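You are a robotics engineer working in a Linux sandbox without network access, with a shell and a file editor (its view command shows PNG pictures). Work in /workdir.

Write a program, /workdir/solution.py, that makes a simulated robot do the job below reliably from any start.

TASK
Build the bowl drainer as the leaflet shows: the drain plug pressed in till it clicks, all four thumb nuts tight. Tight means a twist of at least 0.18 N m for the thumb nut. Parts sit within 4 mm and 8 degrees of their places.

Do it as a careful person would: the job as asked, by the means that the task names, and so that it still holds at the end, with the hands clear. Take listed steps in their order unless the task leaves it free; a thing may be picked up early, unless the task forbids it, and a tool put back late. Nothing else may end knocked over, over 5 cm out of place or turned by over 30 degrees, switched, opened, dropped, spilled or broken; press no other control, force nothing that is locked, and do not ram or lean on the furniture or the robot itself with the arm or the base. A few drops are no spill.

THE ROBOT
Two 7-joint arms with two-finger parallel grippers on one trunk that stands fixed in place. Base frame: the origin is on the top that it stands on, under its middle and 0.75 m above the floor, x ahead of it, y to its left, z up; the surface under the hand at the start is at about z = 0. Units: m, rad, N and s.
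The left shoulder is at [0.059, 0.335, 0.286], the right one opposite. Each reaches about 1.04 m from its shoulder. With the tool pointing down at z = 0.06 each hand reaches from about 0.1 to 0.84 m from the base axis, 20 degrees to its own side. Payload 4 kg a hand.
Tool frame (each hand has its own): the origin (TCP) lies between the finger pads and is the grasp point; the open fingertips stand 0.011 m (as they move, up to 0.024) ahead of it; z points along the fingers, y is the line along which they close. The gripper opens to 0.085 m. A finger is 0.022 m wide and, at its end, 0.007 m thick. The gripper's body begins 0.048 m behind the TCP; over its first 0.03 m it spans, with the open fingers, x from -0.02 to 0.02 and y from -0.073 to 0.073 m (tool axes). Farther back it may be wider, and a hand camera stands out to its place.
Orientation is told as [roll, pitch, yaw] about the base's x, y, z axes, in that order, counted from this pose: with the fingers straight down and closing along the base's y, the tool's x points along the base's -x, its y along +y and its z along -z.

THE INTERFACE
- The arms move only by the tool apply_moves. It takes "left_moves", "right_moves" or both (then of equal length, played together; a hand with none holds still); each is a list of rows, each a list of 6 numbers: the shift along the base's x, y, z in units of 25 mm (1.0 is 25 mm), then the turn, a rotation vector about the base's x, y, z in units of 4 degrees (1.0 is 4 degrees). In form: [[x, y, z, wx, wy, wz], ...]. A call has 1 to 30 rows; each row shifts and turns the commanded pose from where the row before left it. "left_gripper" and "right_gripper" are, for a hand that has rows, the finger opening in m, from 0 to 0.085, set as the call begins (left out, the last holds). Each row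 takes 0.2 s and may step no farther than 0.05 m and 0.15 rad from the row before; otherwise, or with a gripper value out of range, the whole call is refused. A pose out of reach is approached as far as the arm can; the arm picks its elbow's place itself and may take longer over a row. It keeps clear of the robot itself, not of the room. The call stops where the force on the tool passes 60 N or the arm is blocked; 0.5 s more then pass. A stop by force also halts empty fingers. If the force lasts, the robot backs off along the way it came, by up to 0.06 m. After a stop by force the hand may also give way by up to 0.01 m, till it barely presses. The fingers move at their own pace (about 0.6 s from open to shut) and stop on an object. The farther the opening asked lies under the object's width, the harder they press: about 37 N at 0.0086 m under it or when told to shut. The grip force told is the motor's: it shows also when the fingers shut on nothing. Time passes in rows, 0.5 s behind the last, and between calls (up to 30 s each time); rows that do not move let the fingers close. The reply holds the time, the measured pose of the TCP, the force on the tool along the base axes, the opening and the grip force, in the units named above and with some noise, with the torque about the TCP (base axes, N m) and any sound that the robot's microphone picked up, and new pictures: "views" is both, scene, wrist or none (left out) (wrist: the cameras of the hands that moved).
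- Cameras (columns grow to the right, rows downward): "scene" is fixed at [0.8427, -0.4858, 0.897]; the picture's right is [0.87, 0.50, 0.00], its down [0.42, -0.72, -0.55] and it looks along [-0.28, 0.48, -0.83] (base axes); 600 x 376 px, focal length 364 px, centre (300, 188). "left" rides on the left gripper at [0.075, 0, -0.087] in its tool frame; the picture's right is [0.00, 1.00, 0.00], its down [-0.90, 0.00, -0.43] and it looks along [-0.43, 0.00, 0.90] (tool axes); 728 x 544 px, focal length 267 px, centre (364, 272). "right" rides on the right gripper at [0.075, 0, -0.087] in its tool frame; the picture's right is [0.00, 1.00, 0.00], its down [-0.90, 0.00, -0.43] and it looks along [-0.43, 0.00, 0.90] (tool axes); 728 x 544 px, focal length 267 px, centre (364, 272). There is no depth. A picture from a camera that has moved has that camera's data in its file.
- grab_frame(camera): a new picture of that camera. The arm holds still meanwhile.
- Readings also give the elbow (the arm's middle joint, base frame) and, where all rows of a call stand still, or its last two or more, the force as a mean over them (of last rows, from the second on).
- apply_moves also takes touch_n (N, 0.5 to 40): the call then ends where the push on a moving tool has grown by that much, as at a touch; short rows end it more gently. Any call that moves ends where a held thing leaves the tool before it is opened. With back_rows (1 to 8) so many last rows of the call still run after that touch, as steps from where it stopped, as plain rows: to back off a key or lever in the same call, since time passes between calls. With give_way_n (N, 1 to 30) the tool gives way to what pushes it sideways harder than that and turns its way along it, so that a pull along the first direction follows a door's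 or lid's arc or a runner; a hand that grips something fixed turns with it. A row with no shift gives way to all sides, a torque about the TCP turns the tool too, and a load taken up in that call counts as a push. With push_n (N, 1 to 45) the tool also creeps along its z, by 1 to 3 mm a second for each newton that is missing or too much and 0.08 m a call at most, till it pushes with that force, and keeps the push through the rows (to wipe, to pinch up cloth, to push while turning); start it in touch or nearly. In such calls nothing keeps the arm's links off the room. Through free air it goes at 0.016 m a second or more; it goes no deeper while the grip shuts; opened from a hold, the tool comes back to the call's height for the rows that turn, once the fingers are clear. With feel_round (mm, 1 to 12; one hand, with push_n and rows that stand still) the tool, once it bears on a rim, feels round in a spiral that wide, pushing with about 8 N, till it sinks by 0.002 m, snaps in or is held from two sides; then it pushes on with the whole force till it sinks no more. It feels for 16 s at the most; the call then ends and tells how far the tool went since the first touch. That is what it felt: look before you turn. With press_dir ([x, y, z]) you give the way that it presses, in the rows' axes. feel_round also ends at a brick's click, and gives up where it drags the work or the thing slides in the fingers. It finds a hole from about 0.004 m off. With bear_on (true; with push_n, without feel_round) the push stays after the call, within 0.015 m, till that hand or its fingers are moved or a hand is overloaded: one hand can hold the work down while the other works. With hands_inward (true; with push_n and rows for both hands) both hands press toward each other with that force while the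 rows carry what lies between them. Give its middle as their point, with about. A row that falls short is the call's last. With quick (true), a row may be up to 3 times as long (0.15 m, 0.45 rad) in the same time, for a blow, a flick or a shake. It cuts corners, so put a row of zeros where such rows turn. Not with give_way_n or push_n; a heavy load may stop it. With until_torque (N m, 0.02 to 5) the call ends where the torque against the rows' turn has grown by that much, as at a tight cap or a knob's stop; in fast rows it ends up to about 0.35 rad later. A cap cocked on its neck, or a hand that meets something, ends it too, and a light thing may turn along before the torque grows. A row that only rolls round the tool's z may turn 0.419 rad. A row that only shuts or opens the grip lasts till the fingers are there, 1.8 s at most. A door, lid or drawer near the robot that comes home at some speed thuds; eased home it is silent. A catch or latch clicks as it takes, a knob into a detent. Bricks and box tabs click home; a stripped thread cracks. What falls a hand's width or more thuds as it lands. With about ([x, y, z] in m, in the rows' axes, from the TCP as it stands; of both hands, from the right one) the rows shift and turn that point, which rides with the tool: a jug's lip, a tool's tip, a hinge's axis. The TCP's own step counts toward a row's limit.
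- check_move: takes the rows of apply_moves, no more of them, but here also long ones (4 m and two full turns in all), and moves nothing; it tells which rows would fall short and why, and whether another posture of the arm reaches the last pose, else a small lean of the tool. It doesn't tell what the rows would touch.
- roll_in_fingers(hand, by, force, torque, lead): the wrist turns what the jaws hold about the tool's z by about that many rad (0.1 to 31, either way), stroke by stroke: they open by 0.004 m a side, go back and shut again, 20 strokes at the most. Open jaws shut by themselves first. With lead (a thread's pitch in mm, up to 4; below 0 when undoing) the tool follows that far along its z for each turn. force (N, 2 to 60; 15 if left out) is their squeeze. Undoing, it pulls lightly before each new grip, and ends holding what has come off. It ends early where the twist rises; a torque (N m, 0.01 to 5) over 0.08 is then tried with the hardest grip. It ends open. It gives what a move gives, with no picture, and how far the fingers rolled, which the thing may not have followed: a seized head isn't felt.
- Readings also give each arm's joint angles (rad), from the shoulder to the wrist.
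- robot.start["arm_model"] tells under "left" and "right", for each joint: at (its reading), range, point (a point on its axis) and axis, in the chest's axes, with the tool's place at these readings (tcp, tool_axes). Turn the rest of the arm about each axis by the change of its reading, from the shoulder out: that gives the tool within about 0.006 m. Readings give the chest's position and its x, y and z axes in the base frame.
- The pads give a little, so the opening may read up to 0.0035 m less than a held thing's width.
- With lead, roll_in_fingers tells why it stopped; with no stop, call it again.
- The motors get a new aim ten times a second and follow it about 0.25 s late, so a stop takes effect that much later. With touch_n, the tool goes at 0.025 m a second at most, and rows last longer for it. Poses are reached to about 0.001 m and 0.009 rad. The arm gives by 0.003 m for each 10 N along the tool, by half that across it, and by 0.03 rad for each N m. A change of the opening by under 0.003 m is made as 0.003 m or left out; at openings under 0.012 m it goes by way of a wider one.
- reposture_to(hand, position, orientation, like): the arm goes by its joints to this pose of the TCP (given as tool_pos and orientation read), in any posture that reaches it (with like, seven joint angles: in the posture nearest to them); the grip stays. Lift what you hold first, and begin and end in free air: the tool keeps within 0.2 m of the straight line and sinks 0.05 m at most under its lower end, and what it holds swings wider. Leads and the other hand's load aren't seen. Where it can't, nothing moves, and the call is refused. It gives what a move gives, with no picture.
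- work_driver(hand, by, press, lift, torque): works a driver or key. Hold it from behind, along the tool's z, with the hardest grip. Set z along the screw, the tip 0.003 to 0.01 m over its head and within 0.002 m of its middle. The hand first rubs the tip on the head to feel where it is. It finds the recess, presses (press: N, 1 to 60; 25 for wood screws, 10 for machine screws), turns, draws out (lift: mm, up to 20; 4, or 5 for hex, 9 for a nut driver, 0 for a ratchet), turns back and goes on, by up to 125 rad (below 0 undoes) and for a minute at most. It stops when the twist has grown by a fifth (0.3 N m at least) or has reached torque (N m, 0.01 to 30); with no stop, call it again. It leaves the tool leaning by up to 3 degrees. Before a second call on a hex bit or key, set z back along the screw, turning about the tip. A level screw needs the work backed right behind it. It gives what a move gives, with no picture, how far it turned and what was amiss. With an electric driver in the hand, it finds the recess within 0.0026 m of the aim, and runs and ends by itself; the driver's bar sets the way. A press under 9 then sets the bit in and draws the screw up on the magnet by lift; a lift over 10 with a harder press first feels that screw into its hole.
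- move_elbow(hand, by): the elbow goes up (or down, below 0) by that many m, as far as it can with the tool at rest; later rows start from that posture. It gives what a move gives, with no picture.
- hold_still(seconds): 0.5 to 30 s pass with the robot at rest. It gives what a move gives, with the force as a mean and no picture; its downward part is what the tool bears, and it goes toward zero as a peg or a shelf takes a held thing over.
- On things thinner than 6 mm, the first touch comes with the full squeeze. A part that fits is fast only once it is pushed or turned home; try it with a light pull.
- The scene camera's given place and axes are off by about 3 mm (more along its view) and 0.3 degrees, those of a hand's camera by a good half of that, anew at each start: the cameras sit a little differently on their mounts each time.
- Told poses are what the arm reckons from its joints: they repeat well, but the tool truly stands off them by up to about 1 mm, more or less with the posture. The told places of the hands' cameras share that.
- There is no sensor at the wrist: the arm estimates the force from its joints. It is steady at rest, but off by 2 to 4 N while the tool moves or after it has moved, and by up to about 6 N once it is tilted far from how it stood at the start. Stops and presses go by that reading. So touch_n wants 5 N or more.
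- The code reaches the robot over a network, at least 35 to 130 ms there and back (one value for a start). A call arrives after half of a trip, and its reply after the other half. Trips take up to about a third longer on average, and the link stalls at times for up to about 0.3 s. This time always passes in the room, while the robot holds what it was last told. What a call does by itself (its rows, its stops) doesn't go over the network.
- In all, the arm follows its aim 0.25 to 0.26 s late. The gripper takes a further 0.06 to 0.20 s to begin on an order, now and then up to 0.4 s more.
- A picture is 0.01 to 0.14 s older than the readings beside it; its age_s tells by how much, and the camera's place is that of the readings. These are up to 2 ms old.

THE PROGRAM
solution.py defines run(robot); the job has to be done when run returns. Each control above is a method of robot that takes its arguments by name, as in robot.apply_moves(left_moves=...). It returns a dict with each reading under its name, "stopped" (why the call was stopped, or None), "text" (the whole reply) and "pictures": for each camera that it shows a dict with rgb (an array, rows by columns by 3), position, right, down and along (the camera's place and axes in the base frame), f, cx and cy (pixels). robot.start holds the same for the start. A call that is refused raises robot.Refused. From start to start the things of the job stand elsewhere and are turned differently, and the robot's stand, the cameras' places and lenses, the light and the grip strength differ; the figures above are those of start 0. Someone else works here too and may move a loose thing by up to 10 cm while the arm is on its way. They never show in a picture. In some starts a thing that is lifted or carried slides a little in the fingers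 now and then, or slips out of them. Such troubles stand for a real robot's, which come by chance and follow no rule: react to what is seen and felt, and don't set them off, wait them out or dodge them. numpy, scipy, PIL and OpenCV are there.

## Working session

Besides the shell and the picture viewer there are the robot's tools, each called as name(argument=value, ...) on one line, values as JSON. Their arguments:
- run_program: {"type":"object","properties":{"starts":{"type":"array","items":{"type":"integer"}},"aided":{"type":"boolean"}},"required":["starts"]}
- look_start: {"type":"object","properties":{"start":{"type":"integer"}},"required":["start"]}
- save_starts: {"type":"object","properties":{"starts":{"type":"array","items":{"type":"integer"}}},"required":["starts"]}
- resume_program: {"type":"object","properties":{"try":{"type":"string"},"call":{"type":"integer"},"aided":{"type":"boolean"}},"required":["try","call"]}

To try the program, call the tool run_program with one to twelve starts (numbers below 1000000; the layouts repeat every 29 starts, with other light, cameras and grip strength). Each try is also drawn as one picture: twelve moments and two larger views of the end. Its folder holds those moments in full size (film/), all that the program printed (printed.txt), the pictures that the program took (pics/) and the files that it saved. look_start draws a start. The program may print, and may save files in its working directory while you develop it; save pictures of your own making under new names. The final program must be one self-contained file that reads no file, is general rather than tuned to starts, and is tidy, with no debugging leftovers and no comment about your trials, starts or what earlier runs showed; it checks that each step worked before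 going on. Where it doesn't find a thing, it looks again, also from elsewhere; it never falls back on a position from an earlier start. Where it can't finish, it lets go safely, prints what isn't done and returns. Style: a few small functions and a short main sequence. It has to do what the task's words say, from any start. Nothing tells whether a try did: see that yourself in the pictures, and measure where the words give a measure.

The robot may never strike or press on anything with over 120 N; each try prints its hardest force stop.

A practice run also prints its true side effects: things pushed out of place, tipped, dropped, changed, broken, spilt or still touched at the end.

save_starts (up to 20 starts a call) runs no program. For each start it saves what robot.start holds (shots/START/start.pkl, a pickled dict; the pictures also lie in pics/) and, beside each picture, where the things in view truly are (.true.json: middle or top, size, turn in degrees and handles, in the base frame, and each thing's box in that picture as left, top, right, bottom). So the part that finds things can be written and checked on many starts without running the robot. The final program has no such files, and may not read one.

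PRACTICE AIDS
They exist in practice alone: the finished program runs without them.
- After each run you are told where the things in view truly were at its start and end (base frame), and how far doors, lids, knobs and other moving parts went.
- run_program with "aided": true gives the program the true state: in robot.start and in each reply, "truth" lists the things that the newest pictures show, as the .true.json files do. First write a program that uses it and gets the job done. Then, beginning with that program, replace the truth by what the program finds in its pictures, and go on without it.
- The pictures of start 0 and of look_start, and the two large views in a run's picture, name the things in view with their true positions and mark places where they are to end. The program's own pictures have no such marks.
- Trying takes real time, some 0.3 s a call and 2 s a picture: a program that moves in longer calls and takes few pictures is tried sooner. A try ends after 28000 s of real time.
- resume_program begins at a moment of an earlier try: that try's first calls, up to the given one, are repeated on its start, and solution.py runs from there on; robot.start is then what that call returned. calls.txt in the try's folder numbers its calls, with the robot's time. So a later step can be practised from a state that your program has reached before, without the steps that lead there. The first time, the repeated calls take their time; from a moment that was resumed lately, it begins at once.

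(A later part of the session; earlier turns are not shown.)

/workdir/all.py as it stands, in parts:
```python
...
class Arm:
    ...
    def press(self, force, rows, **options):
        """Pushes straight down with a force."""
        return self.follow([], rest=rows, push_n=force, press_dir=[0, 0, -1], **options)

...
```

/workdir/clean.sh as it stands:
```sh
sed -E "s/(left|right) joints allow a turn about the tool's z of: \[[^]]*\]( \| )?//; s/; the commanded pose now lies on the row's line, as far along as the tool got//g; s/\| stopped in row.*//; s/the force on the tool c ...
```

run_program(starts=[0,4], aided=true)

```text
start 0: the program ran to its end; ended at 1096 s after 380 calls; force stops 0; side effects: none; picture: runs/009_start0/film.png
truly, at the start (base frame, m): drip tray middle [0.462, 0.0, 0.021], turned 90.0 degrees; wire hoop middle [0.417, 0.205, 0.04], turned 86.0 degrees; wire hoop middle [0.417, 0.255, 0.04], turned 90.0 degrees; wire hoop middle [0.417, 0.305, 0.04], turned 94.0 degrees; rack leg middle [0.572, -0.333, 0.013], turned -85.0 degrees; rack leg middle [0.622, -0.333, 0.013], turned -85.0 degrees; rack leg middle [0.594, -0.128, 0.013], turned -85.0 degrees; rack leg middle [0.642, -0.128, 0.013], turned -85.0 degrees; wire shelf middle [0.452, -0.31, 0.012], turned 92.0 degrees; side rail middle [0.594, 0.07, 0.013], turned 178.0 degrees; side rail middle [0.678, 0.309, 0.013], turned -177.0 degrees; spoon holder middle [0.527, 0.23, 0.041], turned 96.0 degrees; cross divider middle [0.513, 0.298, 0.048], turned 8.0 degrees; drain plug middle [0.533, 0.378, 0.017], turned 3.0 degrees; thumb nut middle [0.663, 0.099, 0.014], turned -57.0 degrees; thumb nut middle [0.581, 0.35, 0.014], turned 109.0 degrees
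truly, at the end (base frame, m): drip tray middle [0.454, -0.031, 0.021], turned 88.0 degrees; wire hoop middle [0.417, 0.205, 0.04], turned 86.0 degrees; wire hoop middle [0.417, 0.255, 0.04], turned 90.0 degrees; wire hoop middle [0.417, 0.305, 0.04], turned 94.0 degrees; rack leg middle [0.572, -0.333, 0.013], turned -86.0 degrees; rack leg middle [0.622, -0.333, 0.013], turned -86.0 degrees; rack leg middle [0.594, -0.128, 0.013], turned -86.0 degrees; rack leg middle [0.642, -0.128, 0.013], turned -86.0 degrees; wire shelf middle [0.452, -0.31, 0.012], turned 92.0 degrees; side rail middle [0.645, 0.167, 0.013], turned 72.0 degrees; side rail middle [0.678, 0.309, 0.013], turned -177.0 degrees; spoon holder middle [0.645, 0.021, 0.039], turned 156.0 degrees; cross divider middle [0.513, 0.298, 0.048], turned 8.0 degrees; drain plug middle [0.503, 0.092, 0.035], turned -111.0 degrees; thumb nut middle [0.606, 0.024, 0.016], turned -49.0 degrees; thumb nut middle [0.581, 0.35, 0.014], turned 109.0 degrees
rm so far: 54 N | stops so far: 1 @ p[448, -579, 298] q[-0.04, 0.44, 0.82, 1.44, -0.32, 1.4, -1.04] sw-22 lee183
#367 t1071.1 [0.0+2.9s] apply {'right_moves': 9}  hardest press of base, trunk or arm so far: 54 N | stops so far: 1 @ p[411, -616, 360] q[-0.01, 0.48, 1.14, 1.3, -0.43, 1.62, -2.07] sw-33 lee185
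#368 t1073.0 [0.0+2.1s] move_ {'hand': 'right', 'by': 0.0373}  hardest press of base, trunk or arm so far: 54 N | stops so far: 1 @ p[411, -616, 360] q[-0.27, 0.37, 0.64, 1.29, -0.22, 1.55, -2.26] sw-16 lee185
#369 t1073.9 [0.0+1.2s] apply {'right_moves': 2}  hardest press of base, trunk or arm so far: 54 N | stops so far: 1 @ p[410, -615, 360] q[-0.27, 0.36, 0.64, 1.3, -0.21, 1.55, -2.27] sw-16 lee185
#370 t1077.3 [0.0+4.6s] apply {'left_moves': 10, 'left_gripper': 0.085}  hardest press of base, trunk or arm so far: 54 N | stops so far: 1 @ p[452, 398, 99] q[-0.0, 0.51, 0.23, 1.97, -0.17, 0.69, -2.28] sw6 lee149
#371 t1078.4 [0.0+11.1s] apply {'left_moves': 3, 'views': 'wrist'}  hardest press of base, trunk or arm so far: 54 N | stops so far: 1 @ p[452, 397, 98] q[-0.01, 0.5, 0.23, 1.98, -0.18, 0.67, -2.27] sw6 lee149
   find spoon holder []
#372 t1082.6 [0.9+4.8s] apply {'left_moves': 10}  hardest press of base, trunk or arm so far: 54 N | stops so far: 1 @ p[410, 614, 360] q[-0.34, 0.35, 0.52, 1.3, -0.17, 1.54, -2.3] sw12 lee158
#373 t1084.3 [0.0+2.0s] apply {'left_moves': 2}  hardest press of base, trunk or arm so far: 54 N | stops so far: 1 @ p[409, 616, 361] q[-0.35, 0.35, 0.52, 1.29, -0.17, 1.54, -2.3] sw12 lee158
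#374 t1086.9 [0.0+3.2s] apply {'right_moves': 10, 'right_gripper': 0.085}  hardest press of base, trunk or arm so far: 54 N | stops so far: 1 @ p[453, -397, 99] q[0.08, 0.52, 0.34, 1.98, -0.25, 0.69, -2.19] sw-9 lee173
#375 t1088.1 [0.0+10.9s] apply {'right_moves': 3, 'views': 'wrist'}  hardest press of base, trunk or arm so far: 54 N | stops so far: 1 @ p[454, -398, 99] q[0.08, 0.52, 0.34, 1.97, -0.26, 0.7, -2.19] sw-9 lee173
   find spoon holder []
DEV STUCK spoon holder a spoon holder is not to be found
#376 t1094.3 [2.8+7.6s] apply {'right_moves': 10}  hardest press of base, trunk or arm so far: 54 N | stops so far: 1 @ p[411, -615, 360] q[-0.29, 0.36, 0.61, 1.3, -0.21, 1.55, -2.27] sw-15 lee185
#377 t1096.0 [0.0+2.2s] apply {'right_moves': 2}  hardest press of base, trunk or arm so far: 54 N | stops so far: 1 @ p[409, -616, 360] q[-0.28, 0.35, 0.61, 1.3, -0.2, 1.54, -2.28] sw-15 lee185
END real 2318 in calls 2064 calls 377 pics 90

start 4: the program ran to its end; ended at 627 s after 233 calls; force stops 0; side effects: none; picture: runs/009_start4/film.png
truly, at the start (base frame, m): drip tray middle [0.468, -0.098, 0.021], turned 135.0 degrees; wire hoop middle [0.291, 0.016, 0.04], turned 131.0 degrees; wire hoop middle [0.256, 0.051, 0.04], turned 135.0 degrees; wire hoop middle [0.221, 0.086, 0.04], turned 139.0 degrees; rack leg middle [0.781, -0.255, 0.013], turned -39.0 degrees; rack leg middle [0.817, -0.22, 0.013], turned -39.0 degrees; rack leg middle [0.652, -0.095, 0.013], turned -39.0 degrees; rack leg middle [0.686, -0.061, 0.013], turned -39.0 degrees; wire shelf middle [0.68, -0.324, 0.012], turned 136.0 degrees; side rail middle [0.512, 0.045, 0.013], turned -137.0 degrees; side rail middle [0.561, 0.133, 0.007], turned 44.0 degrees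; spoon holder middle [0.378, 0.149, 0.041], turned -108.0 degrees; cross divider middle [0.272, 0.182, 0.048], turned 103.0 degrees; drain plug middle [0.402, 0.276, 0.017], turned 48.0 degrees; thumb nut middle [0.206, 0.207, 0.014], turned 44.0 degrees; thumb nut middle [0.249, 0.318, 0.01], turned 45.0 degrees
truly, at the end (base frame, m): drip tray middle [0.465, -0.096, 0.021], turned 135.0 degrees; wire hoop middle [0.291, 0.016, 0.04], turned 131.0 degrees; wire hoop middle [0.256, 0.051, 0.04], turned 135.0 degrees; wire hoop middle [0.221, 0.086, 0.04], turned 139.0 degrees; rack leg middle [0.781, -0.255, 0.013], turned -36.0 degrees; rack leg middle [0.817, -0.22, 0.013], turned -36.0 degrees; rack leg middle [0.652, -0.095, 0.013], turned -36.0 degrees; rack leg middle [0.686, -0.061, 0.013], turned -36.0 degrees; wire shelf middle [0.68, -0.324, 0.012], turned 136.0 degrees; side rail middle [0.512, 0.045, 0.013], turned -137.0 degrees; side rail middle [0.561, 0.133, 0.007], turned 44.0 degrees; drain plug middle [0.402, 0.276, 0.017], turned 48.0 degrees; thumb nut middle [0.356, 0.215, 0.014], turned 90.0 degrees; thumb nut middle [0.249, 0.318, 0.01], turned 45.0 degrees; thumb nut middle [0.458, 0.208, 0.014], turned 130.0 degrees; square bowl middle [0.635, -0.708, 0.171], turned 144.0 degrees
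.03, -0.32, 1.13, 0.32, 1.03, -0.74] sw17 lee114
#223 t607.0 [0.1+3.7s] apply {'right_moves': 3}  hardest press of base, trunk or arm so far: 43 N | stops so far: 2 @ p[356, 216, 55] q[0.9, 1.01, -0.38, 1.11, 0.37, 1.08, -0.5] sw20 lee117
#224 t608.0 [0.0+2.1s] move_ {'hand': 'right', 'by': 0.0178}  hardest press of base, trunk or arm so far: 43 N | stops so far: 2 @ p[356, 215, 54] q[0.92, 1.01, -0.35, 1.11, 0.33, 1.07, -0.48] sw19 lee117
#225 t609.2 [0.0+3.9s] apply {'right_moves': 3, 'views': 'wrist'}  hardest press of base, trunk or arm so far: 43 N | stops so far: 2 @ p[356, 214, 54] q[0.92, 1.0, -0.34, 1.13, 0.34, 1.06, -0.49] sw18 lee118
   load q0.85 d[-0.1  0.   0. ] r[-0.   0.1  0. ] err [-0.5  0.8  0.4] tilt 0/0
   load q0.86 d[0. 0. 0.] r[0.  0.8 0.1] err [-0.4  0.8  0.4] tilt 1/0
#226 t611.4 [0.1+5.5s] apply {'right_moves': 8, 'touch_n': 6}  hardest press of base, trunk or arm so far: 43 N | stops so far: 2 @ p[356, 216, 35] q[0.92, 1.03, -0.34, 1.13, 0.34, 1.02, -0.49] sw19 lee114
#227 t612.4 [0.0+2.5s] apply {'right_moves': 1, 'right_gripper': 0.0358}  hardest press of base, trunk or arm so far: 43 N | stops so far: 2 @ p[356, 216, 33] q[0.92, 1.03, -0.34, 1.13, 0.34, 1.02, -0.49] sw19 lee113
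#228 t613.9 [0.0+3.4s] apply {'right_moves': 4, 'views': 'wrist'}  hardest press of base, trunk or arm so far: 43 N | stops so far: 2 @ p[357, 215, 53] q[0.92, 1.0, -0.35, 1.12, 0.33, 1.06, -0.48] sw19 lee117
DEV DONE thumb nut
#229 t614.9 [0.0+1.7s] move_ {'hand': 'right', 'by': 0.0158}  hardest press of base, trunk or arm so far: 43 N | stops so far: 2 @ p[357, 216, 53] q[0.94, 1.0, -0.3, 1.12, 0.28, 1.05, -0.45] sw16 lee117
#230 t621.9 [0.4+10.3s] apply {'right_moves': 30}  hardest press of base, trunk or arm so far: 43 N | stops so far: 2 @ p[383, -243, 314] q[0.43, 0.07, 0.19, 1.77, -0.02, 1.3, -1.61] sw-1 lee185
#231 t625.1 [0.0+5.2s] apply {'right_moves': 13}  hardest press of base, trunk or arm so far: 43 N | stops so far: 2 @ p[405, -614, 360] q[-0.22, 0.36, 0.73, 1.32, -0.24, 1.55, -2.22] sw-18 lee186
#232 t626.2 [0.0+1.8s] move_ {'hand': 'right', 'by': 0.0172}  hardest press of base, trunk or arm so far: 43 N | stops so far: 2 @ p[406, -614, 360] q[-0.27, 0.35, 0.63, 1.32, -0.2, 1.54, -2.26] sw-15 lee186
#233 t627.2 [0.0+1.6s] apply {'right_moves': 2}  hardest press of base, trunk or arm so far: 43 N | stops so far: 2 @ p[407, -614, 360] q[-0.27, 0.35, 0.63, 1.32, -0.21, 1.54, -2.27] sw-15 lee186
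END real 1396 in calls 1177 calls 233 pics 71
```

```bash
cd /workdir; sed -i 's/| grep -vE/| sed -E "s\/ *HARD: [0-9]+ N \\| st: [0-9]+\/\/; s\/ q\\[[^]]*\\] sw-?[0-9]+ lee[0-9]+\/\/" | grep -vE/' clean.sh; cat > ev.sh <<'E'
# events only
grep -vE "^#[0-9]+ t[0-9.]+ \[[^]]*\] (apply|move_|repos) \{[^}]*\}  *(hardest press[^@]*)?@" "$@" | sed -E "s/hardest press of base, trunk or arm so far/HARD/; s/ q\[[^]]*\] sw-?[0-9]+ lee[0-9]+//; s/stopped in row [0-9]+ \((left|right) hand\): the force on the tool changed by as much as was asked/TOUCH/; s/_moves//; s/'//g; s/stops so far/st/; s/\[[0-9.]+\+[0-9.]+s\] //; s/apply //" | awk '/^   load/{if(l){l=0;next} l=1} {print}' | cut -c1-${W:-210}
E
sh ev.sh runs/009_start0/printed.txt | sed -n '/upset/,$p' | head -150
```

```text
===== upset side rail 0.44 1.0510719533573774 real 211 call 28
   relocate side rail q0.70 d[ 0.1  0.6 -0.5] r[ 0.2  0.  -0. ] err [ 0.   0.9 -0.8] tilt 0/0
#41 t139.7 move_ {hand: right, by: 0.1592}  right hand out of reach, approached as far as the arm can: row 1 @ p[638, 143, 62]
   load q0.74 d[-0.6 -0.1 -0.1] r[-0.  -0.2  0. ] err [-0.4  0.2 -0.7] tilt 64/64
#43 t144.3 {right: 15, touch_n: 6} TOUCH  @ p[637, 143, 34]
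Traceback (most recent call last):
  File "solution.py", line 1711, in _run
    t = min(_loose(robot.r.B, RAIL), key=lambda t: np.linalg.norm(t.middle - ONLY[0].middle)); t.place = robot.r.B.grounded(RAIL.shape, RAIL.levelled(t.place))
            ~~~~~~^^^^^^^^^^^^^^^^^
  File "solution.py", line 956, in loose
    return [thing for thing in self.things if thing.kind is kind and thing.place is not None and thing.seat is None]
                               ^^^^^^^^^^^
AttributeError: function object has no attribute things

===== upset thumb nut 0.0 3.3437450941721147 real 335 call 45
#46 t154.0 move_ {hand: right, by: 0.1511}  right hand out of reach, approached as far as the arm can: row 1 @ p[624, 105, 100]
   relocate thumb nut q0.74 d[-0.4 -0.8  0.4] r[ 0.2  0.1 -2.8] err [-109.8   32.8   -0.1] tilt 0/0
   load q0.54 d[ 0.4  0.1 -0.2] r[ 0.2  0.  -0.2] err [-39.9 -79.   22.5] tilt 90/0
   find thumb nut [(0.49, [617, 23, 18], 90), (0.49, [617, 23, 18], 90), (0.49, [617, 23, 18], 90), (0.49, [617, 23, 18], 90)]
   find thumb nut [(0.63, [618, 23, 18], 90), (0.64, [618, 23, 18], 90), (0.64, [618, 22, 18], 90), (0.64, [618, 22, 18], 90)]
===== recover thumb nut real 438 call 63
   plan thumb nut 5.91 left relay
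   hold 45.0 [-16.4  -6.8  27.7] 0.0252 from 90.0 to 0.0
   relocate thumb nut q0.52 d[-0.8 -0.4 -0.1] r[19.4 40.7  2.3] err [-46.1 -76.7   3.9] tilt 90/0
   find thumb nut [(0.53, [617, 22, 18], 90), (0.54, [617, 22, 18], 90), (0.53, [617, 22, 18], 90), (0.53, [617, 22, 18], 90)]
   load q0.65 d[ 0.4 -0.5  0.7] r[ 0.3 -0.4  0. ] err [-60.8   0.7  22. ] tilt 0/0
===== recover thumb nut real 496 call 73
   plan thumb nut 0.02 left 
   hold 0.0 [ 0.   0.  29.6] 0.0252 from 0.0 to 0.0
   relocate thumb nut q0.85 d[ 0.3  0.9 -0.1] r[ -0.1  -0.1 -12.4] err [-12.7  79.   -0.1] tilt 0/0
   load q0.90 d[-0.  0. -0.] r[ 0.1 -0.1  0. ] err [-12.1  78.3  18. ] tilt 0/0
DEV DONE thumb nut
===== upset thumb nut 0.0 3.064723223962755 real 537 call 84
   relocate thumb nut q0.67 d[-0.1 -0.6  0. ] r[ 0.5 -0.2 -4.6] err [-13.   77.2  -0.1] tilt 0/0
#90 t258.0 {left: 27} stopped in row 7 (left hand): the held thing left the tool  @ p[609, 102, 60]
Once more, as the thumb nut slipped out of the fingers.
   find thumb nut [(0.8, [609, 92, 14], 0), (0.76, [615, 21, 14], 0)]
===== upset thumb nut 0.0 3.6985819326779126 real 578 call 93
#96 t276.8 move_ {hand: left, by: 0.1166}  left hand out of reach, approached as far as the arm can: row 1 @ p[593, 91, 100]
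   relocate thumb nut q0.64 d[ 0.3 -0.4 -0.2] r[ 0.   0.2 84.4] err [-6.3 69.2 -0.3] tilt 0/0
#102 t290.9 {left: 30}  left hand out of reach, approached as far as the arm can: row 25 (row 25: joint 5, 7 at its end (1 is at the shoulder); short by 0.002 m and 0.14 rad) @ p[629, 60, 59]
#103 t291.6 {left: 8}  left hand out of reach, approached as far as the arm can: row 1 (row 1: joint 5, 7 at its end (1 is at the shoulder); short by 0.002 m and 0.14 rad) @ p[630, 59, 59]
   short d[-22.  21.   5.] r[19.7 46.8 96.2] F [ 0.  -0.2  0.3] M [ 150.   70. -100.] gap 25.5 j7 3.07
REFUSED reposture_to {hand: left, position: [0.608625889154947, 0.04398797966008362, 0.36], orientation: [-3.3306690738754696e-16, 0.7834671197031553, 1.0999999999999996], like: [-0.14818528518438018, 0.5, 0.0,
#105 t295.6 {left: 28, views: wrist}  left hand out of reach, approached as far as the arm can: row 3 (row 3: joint 5, 7 at its end (1 is at the shoulder); short by 0.002 m and 0.14 rad) @ p[632, 55, 361]
   short d[-19.9  17.8 306.9] r[20.6 40.  84.2] F [ 0.3 -1.5 -0.8] M [ 180.   80. -120.] gap 25.5 j7 3.06
Once more, as the left arm does not get there.
#106 t296.5 move_ {hand: left, by: 0.0244}  left hand out of reach, approached as far as the arm can: row 1 @ p[632, 55, 361]
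#107 t297.6 {left: 30}  left hand out of reach, approached as far as the arm can: row 2 (row 2: joint 5, 7 at its end (1 is at the shoulder); short by 0.036 m and 0.035 rad) @ p[631, 55, 350]
   short d[ 39.4 -38.4 295. ] r[  74.4  -56.2 -153.2] F [-0.5 -1.7 -1. ] M [ 290. -140.  -40.] gap 25.5 j7 3.07
REFUSED reposture_to {hand: left, position: [0.5918210748101365, 0.09301553407009898, 0.36], orientation: [-0.0012066973054227007, -0.7840044351169834, -0.09769517214573895], like: [-0.6115086484973187, 0.5, 0.
#109 t299.3 move_ {hand: left, by: 0.0236}  left hand out of reach, approached as far as the arm can: row 1 @ p[631, 54, 360]
   load q0.48 d[ 0.  -0.2 -0. ] r[ 0.1 -0.1 -0.1] err [-7.1 68.9 22.2] tilt 0/0
===== upset thumb nut 0.0 2.416541212146499 real 699 call 114
#115 t317.3 {left: 7, left_gripper: 0.085} stopped in row 7 (left hand): the arm was blocked (upper arm on something outside) the left upper arm leant on something, up to 53 N | HARD: 54 N | st: 1 @ p[596, 78, 
Once more, as the left arm was stopped: stopped in row 7 (left hand): the arm was blocked (upper arm on something outside); the commanded pose is now the measured one.
DEV STUCK thumb nut the same step went wrong too often
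===== upset drain plug -0.06 4.171098623699555 real 704 call 115
#116 t320.2 move_ {hand: left, by: 0.2021}  left hand out of reach, approached as far as the arm can: row 1 | the left upper arm leant on something, up to 46 N | HARD: 54 N | st: 1 @ p[596, 78, 63]
   relocate drain plug q0.73 d[ 0.5 -0.5  0.8] r[-0.1  0.   6.3] err [ 0.6 -0.5 -0.6] tilt 0/0
#122 t336.8 {left: 24}  left hand out of reach, approached as far as the arm can: row 20 (row 20: joint 7 at its end (1 is at the shoulder); short by 0.018 m and 0.14 rad) | HARD: 54 N | st: 1 @ p[622, 119, 70]
   short d[-28.3  85.1  14.7] r[-15.9 -21.7 -29.6] F [ 1.4 -0.3  0.4] M [ 190.  170. -210.] gap 27.5 j7 -3.06
#123 t337.5 {left: 10}  left hand out of reach, approached as far as the arm can: row 1 (row 1: joint 7 at its end (1 is at the shoulder); short by 0.022 m and 0.0 rad) | HARD: 54 N | st: 1 @ p[622, 118, 77]
REFUSED reposture_to {hand: left, position: [0.6031604168702634, 0.04464272655831518, 0.36], orientation: [0.0, -0.5776244539253428, -2.0415926535897926], like: [-0.22222906446857235, 0.5, 0.0, 1.3, 0.0, 1.3, -
#124 t338.4 move_ {hand: left, by: 0.0928}  left hand out of reach, approached as far as the arm can: row 1 | HARD: 54 N | st: 1 @ p[622, 118, 77]
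#125 t339.2 {left: 8, views: wrist}  left hand out of reach, approached as far as the arm can: row 1 (row 1: joint 7 at its end (1 is at the shoulder); short by 0.015 m and 0.122 rad) | HARD: 54 N | st: 1 @ p[6
   short d[-28.1  84.1  22.3] r[-15.9 -22.  -29.9] F [ 0.5 -1.3 -1.1] M [ -60.   80. -170.] gap 27.5 j7 -3.06
Once more, as the left arm does not get there.
#126 t340.1 move_ {hand: left, by: 0.0929}  left hand out of reach, approached as far as the arm can: row 1 | HARD: 54 N | st: 1 @ p[622, 118, 77]
   load q0.83 d[0.4 0.1 0.6] r[-0. -0.  0.] err [ 0.2 -0.9 -0.4] tilt 0/3
===== upset drain plug -0.06 2.400583215046552 real 788 call 132
#133 t359.3 {left: 29, left_gripper: 0.085}  left hand out of reach, approached as far as the arm can: row 26 (row 26: joint 7 at its end (1 is at the shoulder); short by 0.0 m and 0.122 rad) | HARD: 54 N | st:
   short d[ 2.3 -0.   0.1] r[  9.6 -16.4 -26.5] F [-0.7 -1.3  0.5] M [400. 100. -60.] gap 84.7 j7 -3.06
#134 t360.1 {left: 9}  left hand out of reach, approached as far as the arm can: row 1 (row 1: joint 7 at its end (1 is at the shoulder); short by 0.025 m and 0.0 rad) | HARD: 54 N | st: 1 @ p[526, 388, 98]
   relocate drain plug q0.70 d[ 0.7  0.1 -0.2] r[ 0.1 -0.  -0.2] err [-0.  -1.1 -0.7] tilt 0/0
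   load q0.68 d[-0.1  0.1  0.3] r[-0.1 -0.1  0.1] err [-0.  -1.1 -0.6] tilt 94/94
#142 t388.9 {left: 8, touch_n: 6} TOUCH HARD: 54 N | st: 1 @ p[636, 38, 46]
===== upset drain plug -1.0 2.207475617734948 real 880 call 144
   relocate drain plug q0.52 d[ 3.7  6.  -0. ] r[0.1 0.  2.1] err [-0.8  0.4  0.3] tilt 94/94
   find drain plug [(0.4, [674, 22, 20], 94), (0.51, [647, 26, 20], 94), (0.52, [647, 26, 20], 94), (0.51, [647, 26, 20], 94)]
   load q0.65 d[ 0.6 -0.1  0.6] r[-0.1  0.   0.1] err [ 0.2  1.1 -0. ] tilt 180/179
   find drain plug [(0.74, [583, 0, 16], 0), (0.7, [583, 0, 16], 0), (0.3, [654, -73, 20], 94), (0.37, [553, 21, 20], 93)]
===== recover drain plug real 1011 call 163
   plan drain plug 0.01 right 
   hold 0.0 [ 0.   0.  34.8] 0.0286 from 0.0 to 0.0
   relocate drain plug q0.40 d[3.5 1.8 0. ] r[-0.1  0.1 -2.4] err [ 3.   2.9 -0.6] tilt 0/180
   find drain plug [(0.39, [586, 2, 16], 0), (0.39, [586, 2, 16], 0), (0.39, [586, 2, 16], 0)]
   load q0.19 d[2.3 0.2 0.3] r[0.1 0.1 0. ] err [2.6 5.8 1.4] tilt 0/173
   tray drip tray q0.65 d[-0.2  0.4 -0.2] r[-0.  0.  0.] err [ 0.2  0.7 -0.2] tilt 0/0
#172 t473.6 {right: 6, touch_n: 7} TOUCH HARD: 54 N | st: 1 @ p[508, 126, 61]
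   lowered d[0.1 0.6 3.2] r[-0.1  0.2  0.1] F [-0.2  0.6  1.9] M [-150.  180.   10.] gap 24.4 j7 0.09
   pressed d[2.8 2.2 2.6] r[-0.2 -0.8 -0.1] F [-7.3 -5.2 33.1] M [-870.  170.   40.] gap 24.4 j7 0.08
   tray drip tray q0.61 d[2.1 1.6 0.2] r[ 0.  -0.  -0.2] err [0.3 0.4 0.1] tilt 0/0
   inspect drain plug q0.81 d[0.2 0.4 2.7] r[-2.4  2.8  0.7] err [ 0.4  1.1 -5.6] tilt 4/180
#178 t483.5 {right: 5, touch_n: 7} TOUCH HARD: 54 N | st: 1 @ p[509, 125, 69]
   lowered d[-0.3  0.   7.6] r[-0.1 -0.1  0.1] F [-0.7  0.6  0.5] M [-280.  -90.  -70.] gap 0.0 j7 -0.16
   pressed d[3.8 3.8 7.1] r[ 0.7 -0.6  0.3] F [-7.  -8.  42.2] M [-550.  630.  130.] gap 0.0 j7 -0.15
The drain plug is pressed down as far as it goes, but no click was heard.
DEV DONE drain plug
===== upset spoon holder 0.0 3.644389843623311 real 1119 call 180
   short d[ -3.6  -5.2 -16.2] r[ 0.2 -0.7 -0.5] F [-0.7  0.2 -0.3] M [-110.   40. -100.] gap 0.0 j7 -1.97
   relocate spoon holder q0.89 d[-0.3 -0.2  0.3] r[-0.2  0.3 -0. ] err [-0.3 -0.1  0.1] tilt 0/0
   load q0.77 d[0.  0.  0.2] r[ 0.2 -0.1 -0.4] err [-0.4 -0.9  0.4] tilt 90/90
#193 t520.6 {left: 8, touch_n: 6} TOUCH HARD: 54 N | st: 1 @ p[647, 28, 56]
   find spoon holder [(0.48, [650, 18, 32], 90), (0.33, [654, 24, 41], 0)]
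   find spoon holder []
   find spoon holder []
   find spoon holder []
   find spoon holder []
   find spoon holder [(0.31, [648, 1, 32], 90)]
   find spoon holder []
   find spoon holder []
   find spoon holder []
   find spoon holder []
   find spoon holder []
   find spoon holder []
   find spoon holder []
   find spoon holder []
   find spoon holder []
   find spoon holder []
   find spoon holder []
   find spoon holder []
   find spoon holder []
   find spoon holder []
   find spoon holder []
   find spoon holder []
   find spoon holder [(0.41, [646, 19, 32], 90)]
   find spoon holder [(0.33, [646, 19, 32], 89)]
   find spoon holder []
   find spoon holder []
   find spoon holder []
   find spoon holder []
   find spoon holder []
   find spoon holder []
   find spoon holder []
   find spoon holder []
   find spoon holder []
   find spoon holder []
   find spoon holder []
   find spoon holder []
   find spoon holder []
   find spoon holder []
   find spoon holder []
   find spoon holder []
   find spoon holder []
   find spoon holder []
   find spoon holder []
   find spoon holder []
DEV STUCK spoon holder a spoon holder is not to be found
END real 2318 in calls 2064 calls 377 pics 90
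```

View /workdir/runs/009_start0/film.png

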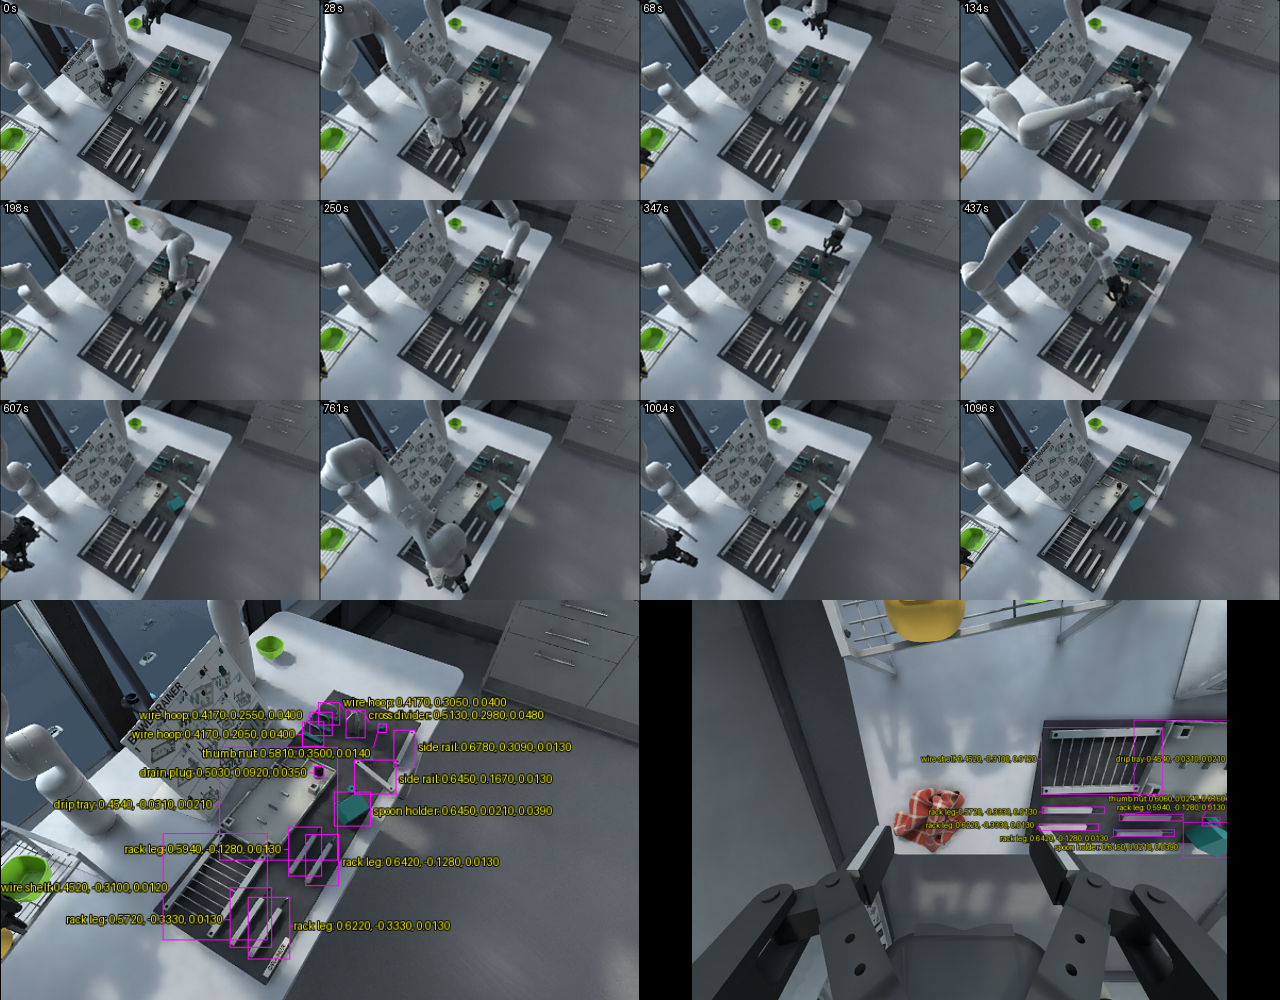

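```bash
cd /workdir && W=190 sh ev.sh runs/009_start4/printed.txt | sed -n '/upset/,$p' | head -120
```

```text
===== upset wire hoop -0.07 10.954244567504837 real 199 call 24
#25 t86.0 {right: 16, right_gripper: 0.085}  right hand out of reach, approached as far as the arm can: row 16 (row 16: the arm would meet the other arm; short by 0.001 m and 0.07 rad) @ p[2
#26 t88.1 {right: 3, views: wrist}  right hand out of reach, approached as far as the arm can: row 2 (row 2: the arm would meet the other arm; short by 0.013 m and 0.0 rad) @ p[210, 95, 116]
   short d[ 0.2 -0.2 13.4] r[ 0.2 -0.2  0.1] F [-0.5 -0.1  1. ] M [ 20.  90. 190.] gap 85.3 j7 0.76
Once more, as the right arm does not get there.
===== upset wire hoop -0.07 10.954244567504837 real 243 call 26
#27 t90.3 {right: 2, right_gripper: 0.085}  right hand out of reach, approached as far as the arm can: row 2 (row 2: the arm would meet the other arm; short by 0.013 m and 0.0 rad) @ p[210, 
#28 t91.3 {right: 3, views: wrist}  right hand out of reach, approached as far as the arm can: row 2 (row 2: the arm would meet the other arm; short by 0.013 m and 0.0 rad) @ p[210, 95, 116]
   short d[ 0.3 -0.2 13.6] r[ 0.3 -0.2  0.1] F [-0.5 -0.1  1. ] M [ 20.  80. 190.] gap 85.3 j7 0.76
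Once more, as the right arm does not get there.
===== upset wire hoop -0.07 10.954244567504837 real 248 call 28
#29 t93.2 {right: 2, right_gripper: 0.085}  right hand out of reach, approached as far as the arm can: row 2 (row 2: the arm would meet the other arm; short by 0.014 m and 0.0 rad) @ p[210, 
#30 t94.1 {right: 3, views: wrist}  right hand out of reach, approached as far as the arm can: row 2 (row 2: the arm would meet the other arm; short by 0.014 m and 0.0 rad) @ p[210, 95, 116]
   short d[ 0.3 -0.2 13.6] r[ 0.3 -0.2  0.1] F [-0.5  0.2  0.8] M [-30.  80. 170.] gap 85.3 j7 0.76
Once more, as the right arm does not get there.
DEV STUCK wire hoop the same step went wrong too often
===== upset drain plug -0.06 4.845752396806371 real 253 call 30
#32 t103.9 {right: 22} stopped in row 11 (right hand): the arm was blocked (upper arm on something outside) the right upper arm leant on something, up to 41 N | HARD: 38 N | st: 1 @ p[345, -
Once more, as the right arm was stopped: stopped in row 11 (right hand): the arm was blocked (upper arm on something outside); the commanded pose is now the measured one.
===== upset drain plug -0.06 4.845752396806371 real 265 call 32
#33 t105.0 {right: 2}  the right upper arm leant on something, up to 27 N | HARD: 38 N | st: 1 @ p[345, -386, 360]
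#34 t106.2 repos {hand: right} stopped (right hand): the arm was blocked (upper arm on something outside) the right upper arm leant on something, up to 50 N | HARD: 43 N | st: 2 | stopped (r
#35 t108.4 move_ {hand: right, by: 0.048}  the right upper arm leant on something, up to 6 N | HARD: 43 N | st: 2 @ p[344, -383, 363]
   relocate drain plug q0.63 d[ 0.8 -1.6  0.8] r[ -7.7   5.6 130.8] err [-0.5 -0.9 -1. ] tilt 8/0
Once more, as the drain plug lies otherwise than it seemed.
===== upset drain plug -0.06 4.836800619351433 real 304 call 42
   relocate drain plug q0.63 d[ 2.6  1.4 -0.6] r[  17.6  -14.8 -112.2] err [ 0.6 -0.2 -1.7] tilt 12/0
Once more, as the drain plug lies otherwise than it seemed.
DEV STUCK drain plug the same step went wrong too often
===== upset spoon holder 0.0 2.107966875787943 real 331 call 46
   relocate spoon holder q0.87 d[-0.2 -0.5  0.6] r[-0.3 -0.  -0.1] err [-0.2 -0.  -0.1] tilt 0/0
   load q0.79 d[0.5 0.4 0.7] r[-0.1  0.3 -0.4] err [-0.4 -0.1  0.1] tilt 90/90
#56 t159.5 {left: 8, touch_n: 6} TOUCH HARD: 43 N | st: 2 @ p[355, 279, 42]
   find spoon holder [(0.91, [327, 271, 32], 90)]
===== recover spoon holder real 407 call 60
   plan spoon holder 5.34 left relay
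   hold 60.0 [-9.4  0.  63.4] 0.0516 from 90.0 to 0.0
   relocate spoon holder q0.70 d[ 1.  -0.5  0.1] r[-0.1 -0.2  0.4] err [ 0.3 -0.2  0.1] tilt 90/90
   load q0.82 d[ 0.1 -0.3 -0.3] r[ 0.  -0.3  0.3] err [-0.2 -0.1  1.1] tilt 1/1
#69 t188.5 {left: 8, touch_n: 6} TOUCH HARD: 43 N | st: 2 @ p[390, 164, 71]
===== recover spoon holder real 452 call 71
   plan spoon holder 0.06 left 
   hold 0.0 [ 0.   0.  68.8] 0.0516 from 0.0 to 0.0
   relocate spoon holder q0.90 d[-0.2 -0.5  0.2] r[0.  0.1 0.2] err [-0.9 -0.5 -0. ] tilt 0/0
   load q0.75 d[-0.   0.2 -0.1] r[ 0.1 -0.   0. ] err [-0.2 -0.9  0. ] tilt 0/0
   tray drip tray q0.80 d[-0.3 -0.6  0.8] r[-0.1 -0.  -0.2] err [-0.1 -0.3  0.3] tilt 0/0
   load q0.80 d[ 0.1  0.3 -0.1] r[ 0.   0.1 -0. ] err [-0.8 -0.7 -0.4] tilt 0/0
   tray drip tray q0.76 d[-0.4 -0.3  0.1] r[-0.  0. -0.] err [-0.5 -0.6  0.4] tilt 0/0
#81 t210.8 {left: 8, touch_n: 7} TOUCH HARD: 43 N | st: 2 @ p[356, -37, 92]
   lowered d[ 0.1 -1.  12.1] r[-0.   0.1 -0.4] F [ 0.9 -0.4 -2. ] M [ 90. 110.  30.] gap 52.1 j7 0.20
#82 t215.9 {left: 3, push_n: 15, feel_round: 4} stopped in row 3 (left hand): it sank and bears again, or is held from two sides the left tool went since the first touch: [-0.0029, 0.0031, -
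   felt d[-2.8  2.4  0.1] r[ 0.4  0.3 -0.1] F [ 0.3 -0.5 -1.9] M [  60. -100.  120.] gap 52.1 j7 0.20
   pressed d[-2.5  2.2 -0.2] r[ 0.4  0.2 -0.2] F [-3.   3.2 14.2] M [200. -40.  40.] gap 52.1 j7 0.20
   tray drip tray q0.80 d[-3.1  1.8  0.1] r[-0.   0.  -0.2] err [-0.6 -0.8  0.4] tilt 0/0
   inspect spoon holder q0.71 d[0.1 0.3 0.1] r[0.3 0.1 0. ] err [-0.8 -0.6 -0. ] tilt 0/0
DEV DONE spoon holder
===== upset cross divider 0.0 0.13012718115339203 real 534 call 85
   relocate cross divider q0.61 d[-0.6 -0.3 -0.2] r[ 0.2  0.1 -0.7] err [-0.6 -0.5 -0.9] tilt 0/0
   load q0.93 d[-0.4 -0.3  0.6] r[ 0.2  0.  -0.1] err [-0.7 -1.6 -0.3] tilt 90/90
   find cross divider [(0.75, [383, 158, 29], 90)]
===== recover cross divider real 625 call 101
   plan cross divider 3.75 left relay
   hold 45.0 [22.2 22.2 67.3] 0.003 from 90.0 to 0.0
   relocate cross divider q0.92 d[ 0.5 -0.2 -0. ] r[-0.2  0.5  0. ] err [-0.4 -1.2  0.7] tilt 90/90
   load q0.51 d[-0.6  0.1  0.8] r[-0.2 -0.2 -0.5] err [-0.3 -1.1  0.2] tilt 0/1
#113 t288.8 {left: 8, touch_n: 6} TOUCH HARD: 43 N | st: 2 @ p[345, 257, 75]
===== recover cross divider real 689 call 115
   plan cross divider 0.62 right 
   hold 0.0 [12.  12.  94.4] 0.003 from 0.0 to 0.0
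   relocate cross divider q0.88 d[ 0.2  1.6 -0.6] r[ 0.  -0.3 -0.3] err [-0.4  0.2 -0.7] tilt 0/0
   load q0.76 d[-0.1  0.4  0.3] r[-0.5  0.2 -0.2] err [ 0.2  0.2 -0.6] tilt 1/0
   tray drip tray q0.80 d[ 0.1  2.2 -0.5] r[0.1 0.  0.1] err [-0.6  1.4 -0. ] tilt 0/0
   lowered d[0.3 0.7 0.6] r[ 0.1  0.1 -0.1] F [ 0.3 -0.8  7.4] M [  0. 210.  90.] gap 2.7 j7 0.80
   pressed d[0.5 0.8 0.3] r[ 0.3  0.  -0. ] F [-1.3 -2.4 13.8] M [ 80. 180. 140.] gap 2.7 j7 0.80
   tray drip tray q0.78 d[ 0.3  0.1 -0.2] r[ 0. -0.  0.] err [-0.3  1.5 -0.3] tilt 0/0
   inspect cross divider q0.83 d[0.3 0.9 0.6] r[ 0.3 -0.2  0.2] err [ 0.3  0.9 -1. ] tilt 0/0
DEV DONE cross divider
===== upset thumb nut 0.0 3.7747786902978744 real 780 call 132
   relocate thumb nut q0.62 d[ 0.2 -0.5  0.6] r[-0.2 -0.2 -1.8] err [-0.6 -0.6 -0.1] tilt 0/0
   load q0.62 d[-0.1  0.1 -0.1] r[ 0.   0.3 -0. ] err [-0.2 -0.9  0.3] tilt 90/90
#146 t372.6 {left: 8, touch_n: 6} TOUCH HARD: 43 N | st: 2 @ p[379, 136, 31]
   find thumb nut [(0.47, [354, 133, 18], 90), (0.48, [355, 131, 18], 90), (0.47, [354, 133, 18], 90), (0.47, [355, 131, 18], 90)]
   find thumb nut [(0.49, [354, 133, 18], 90), (0.49, [354, 133, 18], 90), (0.49, [354, 133, 18], 90), (0.49, [354, 133, 18], 90)]
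   find thumb nut [(0.46, [354, 132, 18], 90), (0.46, [354, 132, 18], 90), (0.46, [354, 132, 18], 90)]
   find thumb nut [(0.51, [354, 132, 19], 90), (0.51, [354, 132, 19], 90), (0.52, [354, 132, 19], 90), (0.52, [354, 132, 19], 90)]
   find thumb nut [(0.56, [354, 132, 19], 90), (0.56, [354, 132, 19], 90), (0.58, [354, 131, 19], 90), (0.57, [354, 132, 19], 90)]
===== recover thumb nut real 949 call 158
   plan thumb nut 5.95 left relay
   hold 25.0 [-8.8 -3.6 30.4] 0.0252 from 90.0 to 0.0
   relocate thumb nut q0.51 d[ 0.3 -1.6 -1.3] r[42.  16.3  7. ] err [-1.1 -2.1 -1.1] tilt 90/90
   find thumb nut [(0.51, [354, 131, 18], 90), (0.51, [354, 131, 18], 90), (0.52, [354, 131, 18], 90), (0.51, [354, 131, 18], 90)]
#162 t424.2 {left: 6, touch_n: 9} TOUCH HARD: 43 N | st: 2 @ p[374, 139, 34]
Once more, as the fingers missed the thumb nut.
===== recover thumb nut real 980 call 163
   plan thumb nut 6.82 left relay
   hold 45.0 [-16.4  -6.8  27.7] 0.0252 from 90.0 to 0.0
   relocate thumb nut q0.44 d[-0.1  0.8 -0. ] r[-0.1 -0.1 -9.7] err [-0.8 -2.6 -1.1] tilt 90/90
   find thumb nut [(0.44, [354, 131, 18], 90), (0.44, [354, 130, 18], 90), (0.44, [354, 130, 18], 90)]
Once more, as the thumb nut is not where it was.
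===== recover thumb nut real 1001 call 165
   find thumb nut [(0.47, [355, 131, 18], 90), (0.47, [354, 131, 18], 90), (0.47, [355, 131, 18], 90), (0.47, [354, 130, 18], 90)]
   find thumb nut [(0.49, [354, 133, 18], 90), (0.49, [354, 133, 18], 90), (0.5, [354, 133, 18], 90), (0.48, [354, 133, 18], 90)]
   find thumb nut [(0.52, [354, 132, 18], 90), (0.51, [354, 132, 18], 90), (0.51, [354, 132, 18], 90), (0.51, [354, 132, 18], 90)]
   find thumb nut [(0.58, [354, 132, 18], 90), (0.58, [354, 132, 18], 90), (0.58, [354, 132, 18], 90)]
   plan thumb nut 6.93 left relay
   hold 45.0 [-16.4  -6.8  27.7] 0.0252 from 90.0 to 0.0
   relocate thumb nut q0.44 d[ 0.3 -1.6 -0.4] r[-0.  -0.3 -0.8] err [-0.6 -2.6 -1.1] tilt 90/90
   find thumb nut [(0.44, [355, 130, 18], 90), (0.43, [354, 130, 18], 90), (0.44, [355, 130, 18], 90)]
Once more, as the thumb nut is not where it was.
===== recover thumb nut real 1073 call 175
   find thumb nut [(0.51, [354, 130, 18], 90), (0.5, [354, 130, 18], 90), (0.5, [354, 130, 18], 90), (0.51, [355, 130, 18], 90)]
   find thumb nut [(0.49, [354, 133, 18], 90), (0.48, [354, 133, 18], 90), (0.49, [354, 133, 18], 90), (0.48, [354, 133, 18], 90)]
   find thumb nut [(0.51, [354, 132, 18], 90), (0.51, [354, 132, 18], 90), (0.51, [354, 132, 18], 90)]
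   find thumb nut [(0.58, [354, 132, 18], 90), (0.58, [354, 132, 18], 90), (0.59, [354, 132, 18], 90)]
   plan thumb nut 6.94 left relay
   hold 45.0 [-16.4  -6.8  27.7] 0.0252 from 90.0 to 0.0
   relocate thumb nut q0.41 d[-0.  -1.5 -0.6] r[ 0.  -0.4 -3.3] err [-0.5 -3.  -1.1] tilt 90/90
   find thumb nut [(0.41, [354, 130, 18], 90), (0.33, [352, 129, 18], 90), (0.33, [352, 129, 18], 90)]
Once more, as the thumb nut is not where it was.
===== recover thumb nut real 1137 call 185
```

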